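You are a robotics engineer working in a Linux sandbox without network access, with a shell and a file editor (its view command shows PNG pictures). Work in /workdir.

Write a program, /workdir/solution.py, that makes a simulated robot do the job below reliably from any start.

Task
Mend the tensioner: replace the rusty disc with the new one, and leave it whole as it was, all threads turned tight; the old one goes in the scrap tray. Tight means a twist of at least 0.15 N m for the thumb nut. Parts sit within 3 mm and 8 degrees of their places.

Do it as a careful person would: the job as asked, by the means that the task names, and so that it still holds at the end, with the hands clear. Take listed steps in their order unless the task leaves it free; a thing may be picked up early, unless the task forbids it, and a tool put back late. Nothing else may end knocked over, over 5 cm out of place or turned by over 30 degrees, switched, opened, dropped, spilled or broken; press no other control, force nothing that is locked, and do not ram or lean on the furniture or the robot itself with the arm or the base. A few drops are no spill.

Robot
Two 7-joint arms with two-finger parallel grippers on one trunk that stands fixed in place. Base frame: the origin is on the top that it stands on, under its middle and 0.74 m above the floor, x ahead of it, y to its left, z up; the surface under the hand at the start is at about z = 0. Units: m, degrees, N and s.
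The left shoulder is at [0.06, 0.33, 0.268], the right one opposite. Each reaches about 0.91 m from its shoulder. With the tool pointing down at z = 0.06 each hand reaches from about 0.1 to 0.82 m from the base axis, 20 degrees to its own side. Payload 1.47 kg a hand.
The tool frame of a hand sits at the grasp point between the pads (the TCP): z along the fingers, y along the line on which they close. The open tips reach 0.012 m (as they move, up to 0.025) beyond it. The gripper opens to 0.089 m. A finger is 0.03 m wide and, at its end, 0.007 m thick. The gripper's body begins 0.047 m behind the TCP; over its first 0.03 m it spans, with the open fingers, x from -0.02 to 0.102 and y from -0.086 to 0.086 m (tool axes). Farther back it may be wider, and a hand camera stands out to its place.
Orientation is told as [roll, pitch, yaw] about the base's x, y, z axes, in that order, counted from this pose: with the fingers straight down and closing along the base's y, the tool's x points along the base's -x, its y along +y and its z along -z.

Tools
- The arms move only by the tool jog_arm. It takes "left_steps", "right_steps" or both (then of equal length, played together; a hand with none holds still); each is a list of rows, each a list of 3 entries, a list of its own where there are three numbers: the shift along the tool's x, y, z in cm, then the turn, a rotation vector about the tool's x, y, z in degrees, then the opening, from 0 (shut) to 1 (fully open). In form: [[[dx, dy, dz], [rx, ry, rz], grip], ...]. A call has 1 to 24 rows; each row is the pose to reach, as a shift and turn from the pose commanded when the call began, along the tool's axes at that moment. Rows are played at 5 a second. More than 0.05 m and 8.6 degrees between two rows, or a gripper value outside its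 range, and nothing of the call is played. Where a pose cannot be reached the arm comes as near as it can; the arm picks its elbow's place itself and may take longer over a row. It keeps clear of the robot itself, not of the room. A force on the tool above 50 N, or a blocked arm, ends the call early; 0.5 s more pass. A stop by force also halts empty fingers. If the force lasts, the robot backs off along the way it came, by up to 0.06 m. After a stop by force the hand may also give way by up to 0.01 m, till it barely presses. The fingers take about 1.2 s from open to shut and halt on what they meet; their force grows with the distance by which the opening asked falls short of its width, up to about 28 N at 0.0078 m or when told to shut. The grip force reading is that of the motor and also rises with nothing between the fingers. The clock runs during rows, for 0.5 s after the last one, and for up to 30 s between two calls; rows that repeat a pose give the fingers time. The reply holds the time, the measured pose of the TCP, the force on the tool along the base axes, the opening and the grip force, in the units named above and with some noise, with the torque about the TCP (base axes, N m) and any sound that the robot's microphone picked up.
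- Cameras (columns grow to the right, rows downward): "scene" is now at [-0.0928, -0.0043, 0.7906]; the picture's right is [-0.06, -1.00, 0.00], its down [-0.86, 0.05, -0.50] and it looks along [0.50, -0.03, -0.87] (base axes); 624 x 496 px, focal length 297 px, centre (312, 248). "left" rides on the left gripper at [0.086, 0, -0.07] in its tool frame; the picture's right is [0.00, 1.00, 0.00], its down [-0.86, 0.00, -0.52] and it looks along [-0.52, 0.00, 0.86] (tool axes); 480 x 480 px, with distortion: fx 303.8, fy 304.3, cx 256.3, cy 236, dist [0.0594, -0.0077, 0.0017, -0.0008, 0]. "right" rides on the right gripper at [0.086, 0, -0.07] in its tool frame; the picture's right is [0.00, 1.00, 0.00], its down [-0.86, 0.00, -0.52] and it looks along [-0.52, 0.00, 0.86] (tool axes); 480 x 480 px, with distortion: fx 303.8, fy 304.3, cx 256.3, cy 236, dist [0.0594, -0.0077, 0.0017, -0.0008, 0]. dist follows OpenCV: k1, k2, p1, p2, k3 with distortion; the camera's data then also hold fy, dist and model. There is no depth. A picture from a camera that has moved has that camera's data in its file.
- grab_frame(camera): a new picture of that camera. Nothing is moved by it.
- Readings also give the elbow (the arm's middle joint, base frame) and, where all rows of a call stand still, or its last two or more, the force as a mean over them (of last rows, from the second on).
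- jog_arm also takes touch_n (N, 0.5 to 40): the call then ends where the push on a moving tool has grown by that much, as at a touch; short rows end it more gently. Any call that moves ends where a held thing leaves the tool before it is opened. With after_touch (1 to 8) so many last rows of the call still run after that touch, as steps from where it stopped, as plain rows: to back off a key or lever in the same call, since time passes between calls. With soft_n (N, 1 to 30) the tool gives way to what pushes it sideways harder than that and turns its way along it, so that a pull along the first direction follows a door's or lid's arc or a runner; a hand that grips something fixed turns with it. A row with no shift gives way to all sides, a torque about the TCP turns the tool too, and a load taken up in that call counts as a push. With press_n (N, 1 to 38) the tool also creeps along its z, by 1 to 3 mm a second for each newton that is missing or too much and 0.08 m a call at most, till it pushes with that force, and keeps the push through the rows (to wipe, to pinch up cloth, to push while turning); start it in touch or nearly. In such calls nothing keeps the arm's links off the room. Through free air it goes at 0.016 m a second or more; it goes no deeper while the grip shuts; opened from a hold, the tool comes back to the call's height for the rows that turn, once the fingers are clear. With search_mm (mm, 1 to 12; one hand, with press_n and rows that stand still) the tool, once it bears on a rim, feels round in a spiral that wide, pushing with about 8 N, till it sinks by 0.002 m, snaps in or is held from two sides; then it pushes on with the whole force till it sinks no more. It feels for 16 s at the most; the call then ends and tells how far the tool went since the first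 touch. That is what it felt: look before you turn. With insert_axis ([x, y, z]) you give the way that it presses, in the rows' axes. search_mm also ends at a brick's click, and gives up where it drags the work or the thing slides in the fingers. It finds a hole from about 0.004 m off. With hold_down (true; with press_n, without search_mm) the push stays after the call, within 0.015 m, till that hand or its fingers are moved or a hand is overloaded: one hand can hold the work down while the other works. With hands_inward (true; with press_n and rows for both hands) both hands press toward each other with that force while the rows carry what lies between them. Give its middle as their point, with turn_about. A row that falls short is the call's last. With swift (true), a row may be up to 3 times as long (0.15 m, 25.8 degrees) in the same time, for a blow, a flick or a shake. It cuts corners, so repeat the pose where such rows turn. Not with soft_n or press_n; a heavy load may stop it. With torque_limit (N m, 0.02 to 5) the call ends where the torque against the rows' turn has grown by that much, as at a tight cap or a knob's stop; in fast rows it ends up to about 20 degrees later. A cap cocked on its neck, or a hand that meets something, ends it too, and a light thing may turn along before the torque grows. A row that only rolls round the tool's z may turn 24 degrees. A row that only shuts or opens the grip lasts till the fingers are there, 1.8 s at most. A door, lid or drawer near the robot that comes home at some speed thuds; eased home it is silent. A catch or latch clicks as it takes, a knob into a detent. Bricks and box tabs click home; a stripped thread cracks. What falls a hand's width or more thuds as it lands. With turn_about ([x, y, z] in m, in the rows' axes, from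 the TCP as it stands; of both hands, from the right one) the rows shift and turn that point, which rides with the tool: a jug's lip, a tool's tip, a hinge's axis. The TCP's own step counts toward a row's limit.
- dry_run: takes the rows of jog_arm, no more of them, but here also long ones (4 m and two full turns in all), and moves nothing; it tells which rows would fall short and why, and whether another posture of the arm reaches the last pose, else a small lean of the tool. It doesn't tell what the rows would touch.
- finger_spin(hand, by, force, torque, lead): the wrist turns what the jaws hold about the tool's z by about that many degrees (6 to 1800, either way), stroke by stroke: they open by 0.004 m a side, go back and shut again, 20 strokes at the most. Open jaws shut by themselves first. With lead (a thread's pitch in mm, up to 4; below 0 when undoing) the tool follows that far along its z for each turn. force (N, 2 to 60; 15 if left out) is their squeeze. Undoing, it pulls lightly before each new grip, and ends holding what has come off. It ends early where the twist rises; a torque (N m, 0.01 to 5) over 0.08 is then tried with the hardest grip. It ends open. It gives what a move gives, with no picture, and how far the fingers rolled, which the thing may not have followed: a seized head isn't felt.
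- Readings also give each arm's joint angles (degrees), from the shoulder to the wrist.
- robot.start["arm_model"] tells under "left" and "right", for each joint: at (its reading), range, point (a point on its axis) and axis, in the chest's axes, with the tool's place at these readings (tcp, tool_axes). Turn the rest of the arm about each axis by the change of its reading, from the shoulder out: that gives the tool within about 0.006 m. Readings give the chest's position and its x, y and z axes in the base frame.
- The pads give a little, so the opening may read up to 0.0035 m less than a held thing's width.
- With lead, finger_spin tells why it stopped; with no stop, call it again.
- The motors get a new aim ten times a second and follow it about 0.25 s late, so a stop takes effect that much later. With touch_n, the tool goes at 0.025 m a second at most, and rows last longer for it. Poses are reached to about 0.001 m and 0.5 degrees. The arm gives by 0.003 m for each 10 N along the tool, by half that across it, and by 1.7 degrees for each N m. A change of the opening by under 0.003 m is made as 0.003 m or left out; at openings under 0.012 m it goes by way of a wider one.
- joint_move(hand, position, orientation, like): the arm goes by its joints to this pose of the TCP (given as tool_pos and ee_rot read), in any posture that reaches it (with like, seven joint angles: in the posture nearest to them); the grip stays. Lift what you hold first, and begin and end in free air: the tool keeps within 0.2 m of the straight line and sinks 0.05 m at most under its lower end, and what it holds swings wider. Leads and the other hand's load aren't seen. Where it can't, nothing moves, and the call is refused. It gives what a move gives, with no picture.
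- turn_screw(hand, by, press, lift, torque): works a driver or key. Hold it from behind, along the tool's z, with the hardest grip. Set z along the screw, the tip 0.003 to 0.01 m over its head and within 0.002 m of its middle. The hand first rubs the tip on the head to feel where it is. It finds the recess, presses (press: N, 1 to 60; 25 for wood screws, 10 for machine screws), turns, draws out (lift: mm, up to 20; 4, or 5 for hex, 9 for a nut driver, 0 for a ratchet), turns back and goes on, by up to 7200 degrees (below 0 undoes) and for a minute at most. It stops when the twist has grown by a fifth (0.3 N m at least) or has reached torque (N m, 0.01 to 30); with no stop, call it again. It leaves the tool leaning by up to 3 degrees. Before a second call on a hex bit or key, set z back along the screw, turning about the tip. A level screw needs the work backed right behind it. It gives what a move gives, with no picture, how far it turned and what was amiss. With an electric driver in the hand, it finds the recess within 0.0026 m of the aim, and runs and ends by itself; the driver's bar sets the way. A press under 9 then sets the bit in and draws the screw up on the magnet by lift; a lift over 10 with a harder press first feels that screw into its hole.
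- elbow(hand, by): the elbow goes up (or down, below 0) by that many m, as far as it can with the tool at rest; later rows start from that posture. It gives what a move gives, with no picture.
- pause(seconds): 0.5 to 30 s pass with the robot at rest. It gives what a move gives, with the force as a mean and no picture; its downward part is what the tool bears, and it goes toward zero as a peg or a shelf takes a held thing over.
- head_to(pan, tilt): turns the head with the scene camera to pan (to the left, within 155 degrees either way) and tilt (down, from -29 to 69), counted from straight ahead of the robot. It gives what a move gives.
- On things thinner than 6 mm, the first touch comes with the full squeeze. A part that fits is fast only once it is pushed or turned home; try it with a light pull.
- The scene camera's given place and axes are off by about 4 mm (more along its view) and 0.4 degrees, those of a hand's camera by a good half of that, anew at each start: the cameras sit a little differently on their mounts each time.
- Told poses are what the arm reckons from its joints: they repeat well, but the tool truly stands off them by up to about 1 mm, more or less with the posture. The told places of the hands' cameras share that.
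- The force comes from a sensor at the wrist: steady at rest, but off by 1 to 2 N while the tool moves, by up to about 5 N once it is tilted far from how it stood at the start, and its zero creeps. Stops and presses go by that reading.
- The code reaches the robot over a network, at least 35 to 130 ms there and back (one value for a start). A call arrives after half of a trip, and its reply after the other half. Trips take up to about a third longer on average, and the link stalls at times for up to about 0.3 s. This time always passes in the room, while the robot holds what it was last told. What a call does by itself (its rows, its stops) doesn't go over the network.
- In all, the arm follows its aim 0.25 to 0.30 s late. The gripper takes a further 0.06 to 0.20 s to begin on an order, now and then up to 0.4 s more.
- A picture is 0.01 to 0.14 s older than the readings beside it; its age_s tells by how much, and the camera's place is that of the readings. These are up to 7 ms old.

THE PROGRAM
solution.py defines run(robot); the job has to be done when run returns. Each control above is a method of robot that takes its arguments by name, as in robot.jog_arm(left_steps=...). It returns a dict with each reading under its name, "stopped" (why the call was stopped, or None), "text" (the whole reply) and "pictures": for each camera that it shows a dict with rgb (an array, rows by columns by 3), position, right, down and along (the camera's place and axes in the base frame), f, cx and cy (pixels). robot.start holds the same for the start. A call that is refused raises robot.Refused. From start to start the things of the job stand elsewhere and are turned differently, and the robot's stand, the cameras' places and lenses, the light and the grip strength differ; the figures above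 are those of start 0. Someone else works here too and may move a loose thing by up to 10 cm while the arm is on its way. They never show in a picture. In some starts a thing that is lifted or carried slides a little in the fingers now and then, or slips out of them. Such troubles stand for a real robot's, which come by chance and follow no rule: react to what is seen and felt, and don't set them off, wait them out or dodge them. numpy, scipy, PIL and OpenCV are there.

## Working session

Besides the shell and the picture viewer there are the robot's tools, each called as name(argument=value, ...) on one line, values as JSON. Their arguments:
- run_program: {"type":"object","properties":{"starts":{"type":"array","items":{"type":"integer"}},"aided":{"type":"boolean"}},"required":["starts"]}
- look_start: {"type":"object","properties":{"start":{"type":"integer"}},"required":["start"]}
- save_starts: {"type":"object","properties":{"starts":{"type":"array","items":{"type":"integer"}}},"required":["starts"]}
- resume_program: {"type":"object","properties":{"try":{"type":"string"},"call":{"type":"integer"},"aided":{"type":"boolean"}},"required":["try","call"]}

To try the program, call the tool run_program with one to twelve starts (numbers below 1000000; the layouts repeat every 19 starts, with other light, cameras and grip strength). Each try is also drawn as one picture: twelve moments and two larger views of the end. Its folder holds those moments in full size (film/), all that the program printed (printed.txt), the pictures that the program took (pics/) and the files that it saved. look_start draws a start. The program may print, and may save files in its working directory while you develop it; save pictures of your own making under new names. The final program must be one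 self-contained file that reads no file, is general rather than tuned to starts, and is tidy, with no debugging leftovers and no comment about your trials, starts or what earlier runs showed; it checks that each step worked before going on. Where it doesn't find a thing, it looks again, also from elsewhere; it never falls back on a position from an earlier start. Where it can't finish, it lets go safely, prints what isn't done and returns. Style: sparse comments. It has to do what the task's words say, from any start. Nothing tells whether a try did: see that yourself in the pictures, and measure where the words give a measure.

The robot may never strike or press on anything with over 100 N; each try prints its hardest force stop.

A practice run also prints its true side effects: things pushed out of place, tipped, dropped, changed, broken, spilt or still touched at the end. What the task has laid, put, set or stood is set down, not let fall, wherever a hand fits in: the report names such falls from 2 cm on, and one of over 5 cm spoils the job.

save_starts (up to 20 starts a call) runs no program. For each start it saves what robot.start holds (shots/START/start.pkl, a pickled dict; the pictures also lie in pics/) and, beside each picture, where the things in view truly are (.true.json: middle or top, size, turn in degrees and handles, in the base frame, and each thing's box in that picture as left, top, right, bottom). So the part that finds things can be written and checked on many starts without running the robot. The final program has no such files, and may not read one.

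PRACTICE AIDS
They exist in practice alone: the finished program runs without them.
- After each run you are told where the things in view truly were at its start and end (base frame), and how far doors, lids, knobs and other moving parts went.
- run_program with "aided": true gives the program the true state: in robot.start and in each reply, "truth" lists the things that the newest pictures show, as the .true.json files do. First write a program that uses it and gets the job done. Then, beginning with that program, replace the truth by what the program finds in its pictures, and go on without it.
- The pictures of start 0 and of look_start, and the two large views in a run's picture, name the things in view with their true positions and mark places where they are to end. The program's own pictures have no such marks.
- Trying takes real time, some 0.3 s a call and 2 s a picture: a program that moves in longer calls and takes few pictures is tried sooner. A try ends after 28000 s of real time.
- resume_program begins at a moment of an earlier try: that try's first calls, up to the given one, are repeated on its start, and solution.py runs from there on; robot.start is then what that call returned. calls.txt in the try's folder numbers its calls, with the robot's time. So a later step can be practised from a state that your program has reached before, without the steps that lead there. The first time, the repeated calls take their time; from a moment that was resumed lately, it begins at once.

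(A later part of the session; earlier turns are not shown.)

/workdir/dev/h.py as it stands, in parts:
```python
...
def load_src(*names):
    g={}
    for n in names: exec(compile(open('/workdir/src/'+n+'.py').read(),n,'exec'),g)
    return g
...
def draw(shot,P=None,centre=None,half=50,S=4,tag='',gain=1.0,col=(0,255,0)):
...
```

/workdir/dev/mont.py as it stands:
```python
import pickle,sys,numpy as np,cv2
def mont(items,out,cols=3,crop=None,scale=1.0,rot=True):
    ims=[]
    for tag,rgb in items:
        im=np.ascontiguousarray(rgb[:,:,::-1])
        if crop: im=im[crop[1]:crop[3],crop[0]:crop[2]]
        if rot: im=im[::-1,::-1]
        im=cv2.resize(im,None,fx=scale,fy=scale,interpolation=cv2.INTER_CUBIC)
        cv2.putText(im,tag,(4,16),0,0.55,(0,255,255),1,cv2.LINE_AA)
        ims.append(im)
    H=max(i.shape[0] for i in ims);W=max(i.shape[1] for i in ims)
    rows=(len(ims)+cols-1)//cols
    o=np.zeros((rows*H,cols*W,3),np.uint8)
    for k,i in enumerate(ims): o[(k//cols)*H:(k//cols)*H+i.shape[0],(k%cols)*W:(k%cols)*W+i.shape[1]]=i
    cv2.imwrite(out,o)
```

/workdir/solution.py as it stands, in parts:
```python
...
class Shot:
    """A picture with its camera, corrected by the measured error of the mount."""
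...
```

```bash
cd /workdir && cat src/e_job.py; cat dev/build.sh dev/wrap.py dev/h.py
```

```text
WORK_YAW = 20.0
HOVER = 0.135
TIGHT = 0.24
LOOKOUTS = [(0.34, 0.02), (0.23, 0.05), (0.30, -0.14), (0.30, 0.20)]


class Job:
    def __init__(self, robot):
        self.robot = robot
        self.arm = Arm(robot, 'left')
        self.table = Table()
        self.mount, self.white = np.zeros(6), None
        self.held, self.grasp = None, np.zeros(3)
        self.overview = {}
        self.scrapped = self.tight = False

    @property
    def post(self):
        return self.table.block.xy

    # Looking

    def look(self):
        pic = self.robot.grab_frame(camera='left')['pictures']['left']
        if self.white is None:
            pixels = pic['rgb'][:260].reshape(-1, 3) + 4.0
            self.white = np.median(pixels / pixels.mean(1, keepdims=True), 0)
        return Shot(pic, self.mount, self.white, float(self.arm.read('finger_gap')))

    def look_from(self, xy):
        self.travel(at(xy, 0.30), max(0.0, self.arm.bearing(xy) + 15))
        return self.look()

    def survey(self):
        """Find the block, the holder and the tray from above, and chart the table."""
        table, shots = self.table, {}
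        best = {slab: (0.0,) for slab in (table.block, table.holder, table.tray)}
        top = CUP if table.stack[-1] is SPRING else table.stack[-1]
        for xy in LOOKOUTS:
            shot = shots[xy] = self.look_from(xy)
            for slab in best:
                for score, place, yaw in slab.candidates(shot, table.MIDDLE, 0.28, 3 if slab is table.block else 1):
                    if slab is table.block:
                        foot, match = top.locate(shot, at(place, top.seat), 0.012)
                        score, place = min(score, match + 0.25), foot
                    if score > best[slab][0]:
                        best[slab] = (score, place, yaw)
            if len(shots) > 1 and all(found[0] > 0.75 for found in best.values()):
                break
        for slab, found in best.items():
            if found[0] < 0.55:
                raise Trouble(f'the {slab.name} is not to be seen')
            if slab.xy is None or np.linalg.norm(found[1][:2] - slab.xy) > 3 * MM:
                slab.place(*found[1:])
        table.chart(shots.values())
        self.overview = {**shots, **self.overview}
        return shots

    def calibrate(self):
        """Measure the camera's mount and the post's place from views of the nut all round."""
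        low, shots, marks = self.arm.bearing(self.post), [], []
        top = NUT.seat + NUT.height
        for z, yaw in ((0.19, WORK_YAW), (0.19, low + 240), (0.125, low + 290), (0.125, low + 180), (0.125, WORK_YAW)):
            if shots:
                self.arm.turn_to(yaw)
            self.travel(at(self.post, z), yaw, floor=0.11)
            shot = self.look()
            foot, match = NUT.locate(shot, at(self.post, NUT.seat), 0.014)
            if match < 0.3:
                raise Trouble('the nut is not where it was seen')
            hole = fit(lambda x: [(shot, *arcs([(x[2], 0, 0, 180)], at(x, top), UP, shot.eye))],
                       [*foot[:2], 3.25], [MM, MM, 0.15])
            shots.append(shot)
            marks.append(shot.project(at(hole, top)))

        def misfit(x):
            for shot in shots:
                shot.mount(x[:6])
            off = [(shot.project(at(x[6:], top)) - mark) / 0.3 for shot, mark in zip(shots, marks)]
            return np.concatenate(off + [x[:3] / 0.003, x[3:6] / 0.005])

        result = least_squares(misfit, np.r_[np.zeros(6), self.post], x_scale=MM)
        if np.abs(result.fun[:-6]).max() > 4:
            raise Trouble('the views of the nut disagree')
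        self.mount, self.table.block.xy = result.x[:6], result.x[6:]
        for shot in self.overview.values():
            shot.mount(self.mount)

    def over_post(self):
        """Bring the hand over the post, wherever the block now stands, and look at it."""
        for _ in range(4):
            self.travel(at(self.post, HOVER), WORK_YAW)
            shot = self.look()
            xy, match = find_post(shot, self.post, 0.008)
            shift = np.linalg.norm(xy - self.post)
            if match < 0.62:
                self.survey()
            elif shift > 2 * MM:
                self.table.block.xy = xy
            else:
                self.table.block.xy = xy if shift > MM else (self.post + xy) / 2
                return shot
        raise Trouble('the post is not to be seen')

    def circle(self, xy):
        """Close views of a place from four sides."""
        arm, low = self.arm, self.arm.bearing(xy)
        arm.fingers(OPEN)
        yaws = low + np.array([35, 125, 215, 305])
        stands = [np.array(xy[:2]) + 0.02 * attitude(yaw)[:2, 0] for yaw in yaws]
        z = 0.012 - min(self.table.room(at(xy, 0) + hand_points(OPEN) @ attitude(yaw).T, 0.035)
                        for yaw in range(0, 360, 20))
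        shots = []
        for stand, yaw in zip(stands, yaws):
            if shots:
                arm.turn_to(yaw)
            self.travel(at(stand, max(z, 0.06)), yaw, floor=0.03)
            shots.append(self.look())
        return shots

    def height_on_post(self, shot, part):
        """The height of a part's foot on the post, or None if it is not there."""
        feet = np.array([at(self.post + (dx, dy), z) for z in np.arange(part.seat - 2 * MM, POST_TOP + MM, 0.4 * MM)
                         for dx in (-0.3 * MM, 0, 0.3 * MM) for dy in (-0.6 * MM, 0, 0.6 * MM)])
        scores = part.score(shot, feet)
        return feet[np.argmax(scores), 2] if scores.max() > 0.42 else None

    def spring_in_cup(self, shot, foot):
        coils = arcs([(8.3, 15, 0, 60), (8.3, 19, 0, 60)], foot, UP, shot.eye)[0]
        return brass(*shot.colour(coils)).mean() < 0.2

    # Moving

    def travel(self, pos, yaw, floor=0.11):
        """Go to pos, keeping the fingertips above floor on the way and the hand over what stands there."""
        arm = self.arm
        points = hand_points(float(arm.read('finger_gap')))
        if self.held:
            points = np.vstack([points, arcs([(self.held.radius / MM, 0, 0, 180), (0, 0, 0, 30)],
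                                             self.grasp, -UP, np.ones(3))[0]])
        if np.linalg.norm(pos[:2] - arm.pos[:2]) < 4 * MM and abs(yaw - arm.yaw) < 3:
            if np.linalg.norm(pos - arm.pos) > 0.3 * MM:
                arm.move(pos, yaw)
            return
        way = arm.line(pos, yaw, 0.0, step=0.015 if self.held else 0.03)
        way = [(arm.pos, arm.rot)] + way
        need = np.full(len(way), floor + points[:, 2].max())
        if self.table.wall is not None:
            for i, (p, r) in enumerate(way):
                need[i] = max(need[i], p[2] - self.table.room(p + points @ r.T, 0.012, [self.held]) + 0.008)
        need = np.maximum(need, [p[2] for p, _ in way])
        need = np.maximum(need, np.maximum(np.r_[need[1:], 0], np.r_[0, need[:-1]]) - 0.008)
        need = np.minimum(np.maximum.accumulate(need), np.maximum.accumulate(need[::-1])[::-1])
        path, last = [], arm.pos
        for p, r in [(at(p, z), r) for (p, r), z in zip(way, need)] + way[-1:]:
            n = int(np.ceil(np.linalg.norm(p - last) / (0.02 if self.held else 0.04)))
            path += [(last + (p - last) * (i + 1) / n, r) for i in range(n)] or [(p, r)]
            last = p
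        arm.follow(path)

    def best_yaw(self, part, pos, gap):
        """The hand's turn, nearest the usual one, that leaves it room at pos."""
        low = self.arm.bearing(pos)
        yaws = sorted((y for y in WORK_YAW + np.arange(-90, 340, 10) if low + 20 < y < low + 335),
                      key=lambda y: abs(y - WORK_YAW))
        for margin in (0.012, 0.007, 0.003, 0.0):
            rooms = self.table.room(np.array([pos + hand_points(gap) @ attitude(y).T for y in yaws]), margin,
                                    [part, SPRING] if part is CUP else [part])
            if rooms.max() > -MM:
                return yaws[np.argmax(rooms > -MM)], margin
        return yaws[np.argmax(rooms)], -1

    # Taking and leaving parts

    def close_on(self, part, foot, tips):
        """Lower the open fingers round a part and grip it."""
        arm = self.arm
        target = at(foot, tips + reach(2 * part.radius))
        if arm.feel(target, step=5 * MM):
            if arm.pos[2] > target[2] + 2 * MM:
                raise Trouble(f'the fingers met something beside the {part.name}')
            arm.move(at(foot, arm.pos[2] + 0.7 * MM))
        arm.grip(part)
        pos, rot = arm.measured()
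        self.held, self.grasp = part, rot.T @ (foot - pos) * (1, 0, 1)

    def unscrew(self, foot):
        arm = self.arm
        start = arm.bearing(self.post) + 40
        arm.turn_to(start)
        self.close_on(NUT, foot, foot[2] + NUT.tips)
        risen = foot[2] - NUT.seat
        for _ in range(18):
            if arm.roll(-270, -0.75 * PITCH):
                raise Trouble('the nut would not turn')
            risen += 0.75 * PITCH
            here = at(self.post, arm.pos[2])
            if risen > 4.5 * MM:
                if not arm.feel(here + 4 * MM * UP, force=4, step=2 * MM):
                    arm.move(at(self.post, HOVER))
                    arm.turn_to(WORK_YAW)
                    return
                arm.move(here)
            arm.fingers(2 * NUT.radius + 0.008)
            arm.turn_to(start)
            arm.grip(NUT)
        raise Trouble('the nut does not come off')

    def take_off(self, part):
        arm, stack = self.arm, self.table.stack
        arm.fingers(2 * part.radius + 0.014)
        z = self.height_on_post(self.over_post(), part)
        if z is None:
            del stack[stack.index(part):]
            raise Trouble(f'the {part.name} is not on the post')
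        foot = at(self.post, z if z > part.seat + 2.5 * MM else part.seat)
        if part is NUT:
            self.tight = False
            self.unscrew(foot)
        else:
            self.close_on(part, foot, max(foot[2] + part.tips, OLD.seat))
            if arm.feel(arm.pos + 6 * MM * UP, force=5):
                raise Trouble(f'the {part.name} does not lift')
            arm.move(at(self.post, POST_TOP + 0.008), point=self.grasp, step=0.015)
        del stack[stack.index(part):]

    def free_spot(self, part):
        """A bare place near the block, with room for the hand."""
        table, cells = self.table, self.table.cells[::7]
        space = np.minimum(table.lookup(table.free, cells),
                           np.min([slab.outside(cells) for slab in (table.block, table.holder, table.tray)], 0))
        for other, (foot, _) in table.loose.items():
            space = np.minimum(space, np.linalg.norm((cells - foot)[:, :2], axis=1) - other.radius)
        reachable = (cells[:, 0] > 0.17) & (np.linalg.norm(cells[:, :2] - (0.06, 0.33), axis=1) > 0.22)
        cost = np.linalg.norm(cells[:, :2] - self.post, axis=1) + 6 * (0.046 - space).clip(0) + ~reachable
        for i in np.argsort(cost)[:400:4]:
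            pos = at(cells[i], part.tips + reach(2 * part.radius))
            if self.best_yaw(part, pos, 2 * part.radius + 0.014) == (WORK_YAW, 0.012):
                return cells[i]
        raise Trouble('no room on the table')

    def set_down(self, spot):
        arm, part = self.arm, self.held
        arm.move(spot + 0.012 * UP, point=self.grasp, step=0.015)
        if not arm.feel(spot - 5 * MM * UP, step=2 * MM, point=self.grasp):
            raise Trouble('the table is not where it should be')
        arm.fingers(2 * part.radius + 0.012)
        self.held = None
        self.table.loose[part] = (spot, UP)
        arm.move(at(arm.pos, spot[2] + 0.06))
        return self.refind(part, self.look(), 0.012)

    def refind(self, part, shot, half):
        foot, match = part.locate(shot, self.table.loose[part][0], half)
        if match < 0.55:
            del self.table.loose[part]
            return False
        self.table.loose[part] = (foot, UP)
        return True

    def park(self):
        part = self.held
        for _ in range(4):
            spot = self.free_spot(part)
            self.travel(at(spot, 0.05) - attitude(WORK_YAW) @ self.grasp, WORK_YAW, floor=0.035)
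            patch = grid(spot, 0.016, 0.004, 0)
            if bare_table(self.look(), patch).mean() > 0.6:
                return self.set_down(spot)
            self.survey()
        raise Trouble('no bare place on the table')

    def scrap(self):
        tray = self.table.tray
        for _ in range(4):
            self.travel(at(tray.xy, HOVER), WORK_YAW, floor=0.035)
            match, xy, yaw = tray.candidates(self.look(), tray.xy, 0.02)[0]
            if match > 0.6 and np.linalg.norm(xy - tray.xy) < 0.01:
                tray.place(xy, yaw)
                break
            self.survey()
        else:
            raise Trouble('the tray is not to be seen')
        pos = at(tray.xy, 4 * MM + self.grasp[2])
        self.travel(pos + 0.035 * UP, self.best_yaw(OLD, pos, 0.044)[0], floor=0.035)
        self.scrapped = self.set_down(at(tray.xy, 4 * MM))

    def seek(self, part):
        """Find a part that is not where it was last seen."""
        table = self.table
        shots = self.survey()
        places = []
        for shot in shots.values():
            feet = grid(table.MIDDLE, 0.3, 1.5 * MM, 0)
            feet = feet[shot.sees(feet) & (feet[:, 0] < table.wall)]
            feet[:, 2] = table.floor(feet)
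            feet = np.vstack([feet, grid(table.holder.xy, 6 * MM, 1.5 * MM, 0.016)])
            scores = np.concatenate([part.score(shot, f, blur=1.0) for f in np.array_split(feet, 40)])
            places.append((scores.max(), feet[np.argmax(scores)]))
        score, foot = max(places, key=lambda p: p[0])
        if score < 0.45:
            raise GiveUp(f'the {part.name} is lost')
        table.loose[part] = (foot, UP)

    def pick_up(self, part):
        arm, table = self.arm, self.table
        gap = 2 * part.radius + 0.014
        arm.fingers(gap)
        for _ in range(6):
            if part not in table.loose:
                self.seek(part)
            foot = table.loose[part][0]
            tips = max(foot[2] + part.tips, table.floor(foot) + 0.6 * MM)
            yaw, _ = self.best_yaw(part, at(foot, tips + reach(gap)), gap)
            self.travel(at(foot, max(foot[2] + part.height, 0.026) + 0.032), yaw)
            if self.refind(part, self.look(), 0.015) and np.linalg.norm(table.loose[part][0] - foot) < 3 * MM:
                break
        else:
            raise Trouble(f'the {part.name} is not to be seen')
        foot = table.loose[part][0]
        arm.move(at(foot, arm.pos[2]))
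        self.close_on(part, foot, tips)
        self.seen, match = self.in_hand(self.look())
        if match < 0.35:
            raise Trouble(f'the {part.name} sits badly in the fingers')
        self.grasp = self.seen.copy()
        del table.loose[part]
        arm.move(arm.pos + 0.02 * UP, step=0.008)

    def in_hand(self, shot):
        """Where the held part's foot seems to be in the tool frame, taken at its known depth."""
        pos, rot = self.arm.measured()
        foot, match = self.held.locate(shot, pos + rot @ self.grasp, 6 * MM, -rot[:, 2], self.held.held)
        return rot.T @ (foot - pos), match

    def put_on(self, part):
        arm, table = self.arm, self.table
        self.travel(at(self.post, HOVER), WORK_YAW, floor=0.035)
        seen, match = self.in_hand(self.over_post())
        slide = seen[0] - self.seen[0]
        self.grasp = seen if slide < 0.8 * MM else self.seen + slide * UP
        if part is NUT:
            arm.turn_to(arm.bearing(self.post) + 310)
        arm.move(at(self.post, POST_TOP + 3 * MM), point=self.grasp, step=0.01)
        end = POST_TOP - 8 * MM if part is NUT else part.seat - 2 * MM
        way = arm.line(at(self.post, POST_TOP - 4 * MM), step=1.6 * MM, point=self.grasp)
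        way += [(way[-1][0] - UP * d, arm.rot) for d in np.linspace(0, POST_TOP - 4 * MM - end, 13)[1:]]
        arm.play(way, touch_n=2.0)
        limit = POST_TOP - 1.5 * MM if part is NUT else part.seat + 6 * MM
        if self.foot_height() > limit:
            arm.press(6, search_mm=3)
        if part is NUT:
            table.stack.append(NUT)
            return self.screw_on()
        if self.foot_height() > limit:
            raise Trouble(f'the {part.name} does not go down the post')
        arm.fingers(2 * part.radius + 0.012)
        self.held = None
        table.stack.append(part)
        arm.move(at(arm.pos, HOVER))
        shot = self.over_post()
        z = self.height_on_post(shot, part)
        if z is None or z > part.seat + 4 * MM:
            raise GiveUp(f'the {part.name} does not sit')
        if part is CUP and self.spring_in_cup(shot, at(self.post, CUP.seat)):
            table.stack.append(SPRING)

    def foot_height(self):
        pos, rot = self.arm.measured()
        return (pos + rot @ self.grasp)[2]

    def screw_on(self):
        arm = self.arm
        start = arm.yaw
        arm.follow(arm.line(at(self.post, self.foot_height() - 1.2 * PITCH), start - 270, point=self.grasp))
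        z = arm.pos[2]
        if not arm.feel(arm.pos + 3 * MM * UP, force=3, step=1.5 * MM):
            raise GiveUp('the thread has not caught')
        self.held = None
        for _ in range(14):
            arm.fingers(2 * NUT.radius + 0.008)
            arm.turn_to(start)
            arm.move(at(self.post, z), start, 0)
            idle = arm.read('torque')[2]
            arm.grip(NUT)
            stopped = arm.roll(270, 0.75 * PITCH, rate=12, torque_limit=0.09)
            if (stopped or arm.read('torque')[2] - idle > 0.07) and self.twist(idle) > TIGHT - 0.05:
                self.tight = True
                break
            z = max(z - (start - arm.yaw) / 360 * PITCH, NUT.seat + NUT.tips + reach(2 * NUT.radius) + MM)
        arm.fingers(0.04)
        arm.move(at(arm.pos, HOVER))
        arm.turn_to(WORK_YAW)
        self.height_on_post(self.over_post(), NUT)

    def twist(self, idle):
        """Turn the nut on by small steps till it is tight; returns the greatest twist felt."""
        arm, peak = self.arm, 0.0
        for i in range(12):
            if arm.yaw < arm.bearing(arm.pos) + 16:
                break
            arm.roll(4)
            torque = arm.read('torque')[2] - idle
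            peak = max(peak, torque)
            if peak > TIGHT or torque < peak - 0.06 or (i > 2 and peak < 0.06):
                break
        return peak

    # The job

    def prepare(self):
        Arm(self.robot, 'right').swing([0, -30, 0, 112, 0, 98, -140])
        self.arm.swing(self.arm.joints_for(at(LOOKOUTS[0], 0.30), attitude(0)))
        self.survey()
        self.calibrate()
        self.table.loose[NEW] = (at(self.table.holder.xy, 0.016), UP)

    def step(self):
        """Do the next thing that is due; returns False when nothing is."""
        fitted = self.table.stack[1:]
        if fitted != MENDED[:len(fitted)]:
            part = CUP if fitted[-1] is SPRING else fitted[-1]
            self.take_off(part)
            self.scrap() if part is OLD else self.park()
        elif not self.scrapped:
            self.pick_up(OLD)
            self.scrap()
        elif len(fitted) < len(MENDED):
            self.pick_up(MENDED[len(fitted)])
            self.put_on(MENDED[len(fitted)])
        else:
            return False
        return True

    def regroup(self, trouble):
        arm, part = self.arm, self.held
        arm.fingers(float(arm.read('finger_gap')) + 0.012 if arm.width else 0.046)
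        self.held = None
        arm.move(at(arm.pos, max(arm.pos[2], HOVER)))
        if part and part not in self.table.stack and isinstance(trouble, Dropped):
            self.table.loose.pop(part, None)
            shot = self.over_post()
            if self.height_on_post(shot, part) is not None:
                self.table.stack.append(part)
                if part is CUP and self.spring_in_cup(shot, at(self.post, CUP.seat)):
                    self.table.stack.append(SPRING)

    def work(self):
        self.prepare()
        for _ in range(20):
            try:
                if not self.step():
                    break
            except Trouble as trouble:
                print('trouble:', trouble)
                self.regroup(trouble)
        self.travel(at(LOOKOUTS[0], 0.30), 0)


def run(robot):
    job = Job(robot)
    try:
        job.work()
    except (GiveUp, Trouble) as why:
        print('Not done:', why)
#!/bin/bash
# usage: build.sh [final|dev] [experiment file]
cd /workdir
python3 - "$@" <<'P'
import sys,glob
parts=[open(f).read().rstrip('\n')+'\n' for f in sorted(glob.glob('src/[a-z]_*.py'))]
s='\n\n'.join(parts)
if len(sys.argv)<2 or sys.argv[1]!='final':
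    if len(sys.argv)>2: s+='\n\n'+open(sys.argv[2]).read()
    s+=open('dev/wrap.py').read()
compile(s,'solution.py','exec')
open('solution.py','w').write(s); print(len(s.split('\n')),'lines')
P


import inspect as _inspect, pickle as _pickle, traceback as _tb, os as _os
_run = run
_LOG, _OUT = [], []
def _f(v):
    if isinstance(v, (tuple, list)): return '(' + ', '.join(_f(a) for a in v) + ')'
    if isinstance(v, np.ndarray): return str(np.round(v * (1000 if np.abs(v).max() < 0.9 else 1), 1))
    if isinstance(v, (float, np.floating)): return '%.4g' % v
    if isinstance(v, (Part, Slab)): return v.name
    if isinstance(v, (Shot, dict)): return '.'
    return str(v)
def _say(*a): _OUT.append(' '.join(str(x) for x in a))
def _spy(owner, name, args=True):
    f = getattr(owner, name, None) if not isinstance(owner, dict) else owner.get(name)
    if f is None: return
    def g(*a, **k):
        r = f(*a, **k)
        _say('      =', name, _f([x for x in a if isinstance(x, (Part, Slab))]), _f(r))
        return r
    if isinstance(owner, dict): owner[name] = g
    else: setattr(owner, name, g)
class _Robot:
    def __init__(s, r): s._r, s.start, s.Refused, s.n, s.last, s.T = r, r.start, r.Refused, 0, r.start, {}
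    def __getattr__(s, name):
        def call(**k):
            where = [f.function for f in _inspect.stack(0)[1:] if f.function not in ('g', '_nsend', '_run_code', '_run_module_as_main', 'move', 'send', 'play', 'follow', 'run', 'work', 'step', '<module>')][:3]
            arm = _JOB[0].arm if _JOB else None
            r = getattr(s._r, name)(**k); s.n += 1
            if name == 'grab_frame':
                t = r.get('truth'); t = t.get('things') if isinstance(t, dict) else t
                j = _JOB[0]; ch = []
                for x in t or []:
                    if 'centre' not in x: continue
                    o = s.T.get(x['name']); s.T[x['name']] = x
                    if o and (np.abs(np.subtract(o['centre'], x['centre'])).max() > 0.0011 or abs(o['tilt'] - x['tilt']) > 1):
                        ch.append('%s %s y%d t%d' % (x['name'], np.round(np.array(x['centre']) * 1000).astype(int), x['yaw'], x['tilt']))
                _LOG.append(dict(n=s.n, where=where, cam=k['camera'], truth=t, read={a: b for a, b in s.last.items() if a not in ('pictures', 'truth', 'arm_model')},
                                 mount=j.mount.copy(), white=j.white, post=None if j.post is None else j.post.copy(), held=j.held and j.held.name, grasp=j.grasp.copy(),
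                                 stack=[p.name for p in j.table.stack]))
                _say('%3d PIC' % s.n, '<'.join(where[1:]), '; '.join(ch))
            else:
                s.last = r; h = 'right' if 'right_steps' in k or k.get('hand') == 'right' else 'left'
                extra = [l for l in r['text'].split('\n') if not l.startswith(('stops so far', 'left_', 'right_', 'clock', 'chest', 'head pan', 'left joints', 'right joints'))]
                _say('%3d %5.1f' % (s.n, r['clock']), '<'.join(where), _f(np.array(r[h + '_tool_pos'])), r[h + '_ee_rot'], 'F', r[h + '_force'], 'T', r[h + '_torque'][2], 'g', r[h + '_finger_gap'],
                     'q3 %d q7 %d' % (r[h + '_joint angles'][2], r[h + '_joint angles'][6]), ' | '.join(e.replace('the force on the tool changed by as much as was asked', 'touch').replace('the commanded pose is now the measured one','=meas').replace("the commanded pose now lies on the row's line, as far along as the tool got",'=line').replace(' (left hand)','').replace('it sank and bears again, or is held from two sides','sank').replace('the left tool went since the first touch','went') for e in extra))
            return r
        return call
_JOB = []
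_init = Job.__init__
def _newinit(self, robot):
    _init(self, robot); _JOB.append(self)
Job.__init__ = _newinit
_print = print
def print(*a):
    _say('!!!', *a); _print('[%d]' % _ROB[0].n, *a)
_tinit = Trouble.__init__
def _newt(self, *a):
    _tinit(self, *a); print('T:', type(self).__name__, *a)
Trouble.__init__ = _newt
_ROB = []
_send = Arm.send
def _nsend(self, rows, pos, rot, **o):
    r = _send(self, rows, pos, rot, **o)
    if not r and not o.get('press_n'): _OUT[-1] += ' e' + _f(self.measured()[0] - self.pos)
    return r
Arm.send = _nsend
for _n in ('height_on_post', 'spring_in_cup', 'in_hand', 'best_yaw_', 'free_spot', 'foot_height', 'dial_error', 'examine', 'suspects', 'twist'): _spy(Job, _n)
_spy(Part, 'locate'); _spy(globals(), 'find_post')
def run(robot):
    _ROB.append(_Robot(robot))
    try:
        (globals().get('experiment') or _run)(_ROB[0])
    except BaseException:
        _print(_tb.format_exc()[-900:])
    j = _JOB[0]
    _say('mount', j.mount * 1000, 'wall', j.table.wall)
    _print('END', _ROB[0].last['clock'], [p.name for p in j.table.stack[1:]] == [p.name for p in MENDED], 'tight', j.tight, 'scrapped', j.scrapped)
    open('trace.txt', 'w').write('\n'.join(_OUT) + '\n'); _pickle.dump(_LOG, open('log.pkl', 'wb'))
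import sys,pickle,glob,time
sys.path.insert(0,'/workdir/dev')
import numpy as np,cv2
from mont import mont
def load_src(*names):
    g={}
    for n in names: exec(compile(open('/workdir/src/'+n+'.py').read(),n,'exec'),g)
    return g
def T(e):
    t=e['truth']
    if isinstance(t,dict): t=t['things']
    return {x['name']:x for x in t if 'centre' in x}
def log(s,run='006'): return pickle.load(open(f'/workdir/runs/{run}_start{s}/log.pkl','rb'))
def draw(shot,P=None,centre=None,half=50,S=4,tag='',gain=1.0,col=(0,255,0)):
    im=shot.pic['rgb']
    if gain!=1: im=(255*(im/255.)**(1/gain)).astype(np.uint8)
    c=np.round(shot.project(np.array(centre if centre is not None else P.mean(0)))).astype(int)
    M=np.array([[S,0,-(c[0]-half)*S],[0,S,-(c[1]-half)*S]],float)
    o=cv2.warpAffine(im,M,(int(2*half*S),int(2*half*S)),flags=cv2.INTER_CUBIC)
    if P is not None:
        for q in (shot.project(P)-(c-half))*S: cv2.circle(o,tuple(np.round(q*16).astype(int)),12,col,-1,cv2.LINE_AA,4)
    return (tag,o)
np.set_printoptions(precision=2,suppress=True,linewidth=170)
```

```bash
cd /workdir && cat dev/x_drop.py dev/v1.py dev/mont.py; ls dev runs | head -120 | tr '\n' ' '; dev/build.sh final
```

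```text
def experiment(robot):
    job = Job(robot); arm, table = job.arm, job.table
    rng = np.random.default_rng(int(abs(robot.start['left_tool_pos'][0]) * 1e4))
    job.prepare()
    data = dict(before=[job.look_from(xy).pic for xy in LOOKOUTS], mount=job.mount, white=job.white)
    for part in (NUT, RING, CUP, OLD, NEW):
        job.pick_up(part) if part is NEW else job.take_off(part)
        a = rng.uniform(0, 6.28); r = rng.uniform(0.04, 0.12)
        xy = job.post + r * np.array([np.cos(a), np.sin(a)]); xy[0] = np.clip(xy[0], 0.21, table.wall - 0.1)
        if np.linalg.norm(xy - job.post) < 0.035: xy[1] = job.post[1] - 0.06
        yaw = arm.bearing(xy) + rng.uniform(75, 120)
        job.travel(at(xy, 0.13), yaw)
        arm.move(at(xy, 0.13), yaw, -rng.uniform(25, 55))
        arm.fingers(0.06); job.held = None
        arm.move(at(xy, 0.16), yaw, 0)
    arm.fingers(OPEN)
    data['after'] = [job.look_from(xy).pic for xy in LOOKOUTS]
    job.look_from(LOOKOUTS[0]); truth = dict(robot.T); data['truth'] = truth; data['close'] = {}
    for name, x in truth.items():
        if any(k in name for k in ('nut', 'ring', 'cup', 'disc')) and 'holder' not in name:
            c = np.array(x['centre'])
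            if 0.12 < c[0] < table.wall and abs(c[1]) < 0.35 and c[2] > 0:
                try: data['close'][name] = [s.pic for s in job.circle(c[:2] + rng.normal(0, 0.004, 2))]
                except Trouble: pass
    data['truth'] = dict(robot.T)
    _print([(n[-6:], x['tilt']) for n, x in robot.T.items() if n in data['close']])
    data['table'] = dict(slabs=[(s.xy, s.yaw) for s in (table.block, table.holder, table.tray)], clear=table.clear, free=table.free, wall=table.wall)
    _pickle.dump(data, open('drop.pkl', 'wb'))
from h import *
g=load_src('a_vision','b_models'); globals().update(g)
items=[]
for s in (35,):
    D=pickle.load(open(f'/workdir/runs/011_start{s}/drop.pkl','rb'))
    for n,pics in D['close'].items():
        for k,p in enumerate(pics):
            sh=Shot(p,D['mount'],D['white'])
            items.append(draw(sh,centre=D['truth'][n]['centre'],half=45,S=2.6,tag=n[-6:]+' t%d'%D['truth'][n]['tilt']))
items=[items[r*4+c] for c in range(4) for r in range(len(items)//4)]
mont(items,'/workdir/v/a.png',cols=len(items)//4)
import pickle,sys,numpy as np,cv2
def mont(items,out,cols=3,crop=None,scale=1.0,rot=True):
    ims=[]
    for tag,rgb in items:
        im=np.ascontiguousarray(rgb[:,:,::-1])
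        if crop: im=im[crop[1]:crop[3],crop[0]:crop[2]]
        if rot: im=im[::-1,::-1]
        im=cv2.resize(im,None,fx=scale,fy=scale,interpolation=cv2.INTER_CUBIC)
        cv2.putText(im,tag,(4,16),0,0.55,(0,255,255),1,cv2.LINE_AA)
        ims.append(im)
    H=max(i.shape[0] for i in ims);W=max(i.shape[1] for i in ims)
    rows=(len(ims)+cols-1)//cols
    o=np.zeros((rows*H,cols*W,3),np.uint8)
    for k,i in enumerate(ims): o[(k//cols)*H:(k//cols)*H+i.shape[0],(k%cols)*W:(k%cols)*W+i.shape[1]]=i
    cv2.imwrite(out,o)
dev: base0.py build.sh cal.py e1.py e2.py e3.py e4.py e5.py ends.py fk.py geo.py h.py ik.py last.sh mont.py ov.py v1.py wrap.py x_drop.py x_lean.py  runs: 002_start0 003_start0 004_start0 005_start1 005_start12 006_start1 006_start2 006_start3 006_start4 006_start5 006_start6 006_start7 006_start8 007_start2 007_start9 008_start9 009_start1 009_start10 009_start11 009_start13 009_start14 009_start5 009_start6 009_start8 010_start15 010_start16 010_start17 010_start18 010_start19 010_start20 010_start21 010_start22 010_start23 010_start24 010_start25 010_start26 011_start30 011_start31 011_start32 011_start33 011_start34 011_start35 012_start15 013_start15 014_start40 014_start41 014_start42 014_start43 014_start44 014_start45 014_start47 014_start52 1001 lines
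```

run_program(starts=[60,61])

```text
start 60: the program ran to its end; ended at 396 s after 225 calls; force stops 0; side effects: none; picture: runs/015_start60/film.png
truly, at the start (base frame, m): tensioner block middle [0.328, 0.053, 0.048], turned -122.0 degrees; new disc middle [0.368, -0.12, 0.019], turned -80.0 degrees; spring cup middle [0.328, 0.053, 0.059], turned -122.0 degrees; number ring middle [0.328, 0.053, 0.082], turned -122.0 degrees; thumb nut middle [0.328, 0.053, 0.093], turned -122.0 degrees; rusty disc middle [0.328, 0.053, 0.053], turned -122.0 degrees; scrap tray top [0.248, -0.083, 0.004], turned -90.0 degrees; tensioner leaflet middle [0.566, -0.018, 0.133], turned -87.0 degrees; spare disc holder middle [0.368, -0.12, 0.013], turned -80.0 degrees; scrap tray middle [0.248, -0.083, 0.009], turned -90.0 degrees; parts board middle [0.308, 0.207, 0.013], turned 0.0 degrees; short frame clamp middle [0.388, 0.362, 0.007], turned -102.0 degrees; long frame clamp middle [0.248, 0.362, 0.007], turned -2.0 degrees; patchwork strip middle [0.403, 0.537, 0.027], turned -90.0 degrees
truly, at the end (base frame, m): tensioner block middle [0.329, 0.054, 0.048], turned -122.0 degrees; new disc middle [0.329, 0.054, 0.052], turned -84.0 degrees; spring cup middle [0.328, 0.054, 0.059], turned -121.0 degrees; tension spring middle [0.328, 0.054, 0.068], turned -121.0 degrees; number ring middle [0.329, 0.055, 0.082], turned -122.0 degrees; thumb nut middle [0.329, 0.054, 0.093], turned 147.0 degrees; rusty disc middle [0.248, -0.082, 0.007], turned -121.0 degrees; scrap tray top [0.248, -0.083, 0.004], turned -90.0 degrees; tensioner leaflet middle [0.566, -0.018, 0.133], turned -87.0 degrees; scrap tray middle [0.248, -0.083, 0.009],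 turned -90.0 degrees; spare disc holder middle [0.368, -0.12, 0.013], turned -80.0 degrees; parts board middle [0.308, 0.207, 0.013], turned 0.0 degrees

start 61: the program ran to its end; ended at 394 s after 230 calls; force stops 0; side effects: none; picture: runs/015_start61/film.png
truly, at the start (base frame, m): tensioner block middle [0.344, 0.1, 0.048], turned -120.0 degrees; new disc middle [0.404, -0.091, 0.019], turned -56.0 degrees; spring cup middle [0.344, 0.1, 0.059], turned -120.0 degrees; tension spring middle [0.344, 0.1, 0.068], turned -120.0 degrees; number ring middle [0.344, 0.1, 0.082], turned -120.0 degrees; thumb nut middle [0.344, 0.1, 0.093], turned -120.0 degrees; rusty disc middle [0.344, 0.1, 0.053], turned -120.0 degrees; scrap tray top [0.298, -0.033, 0.004], turned -90.0 degrees; spare disc holder middle [0.404, -0.091, 0.013], turned -56.0 degrees; scrap tray middle [0.298, -0.033, 0.009], turned -90.0 degrees; tensioner leaflet middle [0.622, 0.14, 0.133], turned -90.0 degrees; parts board middle [0.358, 0.257, 0.013], turned 0.0 degrees; long frame clamp middle [0.298, 0.412, 0.007], turned -2.0 degrees; short frame clamp middle [0.438, 0.412, 0.007], turned -102.0 degrees
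truly, at the end (base frame, m): tensioner block middle [0.344, 0.101, 0.048], turned -121.0 degrees; new disc middle [0.344, 0.101, 0.052], turned -55.0 degrees; spring cup middle [0.343, 0.1, 0.059], turned -120.0 degrees; number ring middle [0.343, 0.101, 0.082], turned -122.0 degrees; thumb nut middle [0.344, 0.101, 0.093], turned -160.0 degrees; rusty disc middle [0.297, -0.032, 0.007], turned -116.0 degrees; scrap tray top [0.298, -0.033, 0.004], turned -90.0 degrees; scrap tray middle [0.298, -0.033, 0.009], turned -90.0 degrees; spare disc holder middle [0.404, -0.091, 0.013], turned -56.0 degrees; tensioner leaflet middle [0.622, 0.14, 0.133], turned -90.0 degrees; parts board middle [0.358, 0.257, 0.013], turned 0.0 degrees
trouble: it slipped from the fingers
```

```bash
cd /workdir && cp solution.py dev/fallback_solution.py && cat > dev/v1.py <<'E'
from h import *
g=load_src('a_vision','b_models'); globals().update(g)
items=[]
for run in sys.argv[1:]:
    D=pickle.load(open(f'/workdir/runs/{run}/drop.pkl','rb'))
    for n,pics in D['close'].items():
        for k,p in enumerate(pics[:2]):
            sh=Shot(p,D['mount'],D['white'])
            items.append(draw(sh,centre=D['truth'][n]['centre'],half=45,S=2.2,tag=run[-2:]+n[-6:]+' t%d'%D['truth'][n]['tilt']))
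mont(items,'/workdir/v/a.png',cols=8)
E
cd dev && python3 v1.py 011_start35 014_start40 014_start41 014_start45
```

```text
(no output)
```

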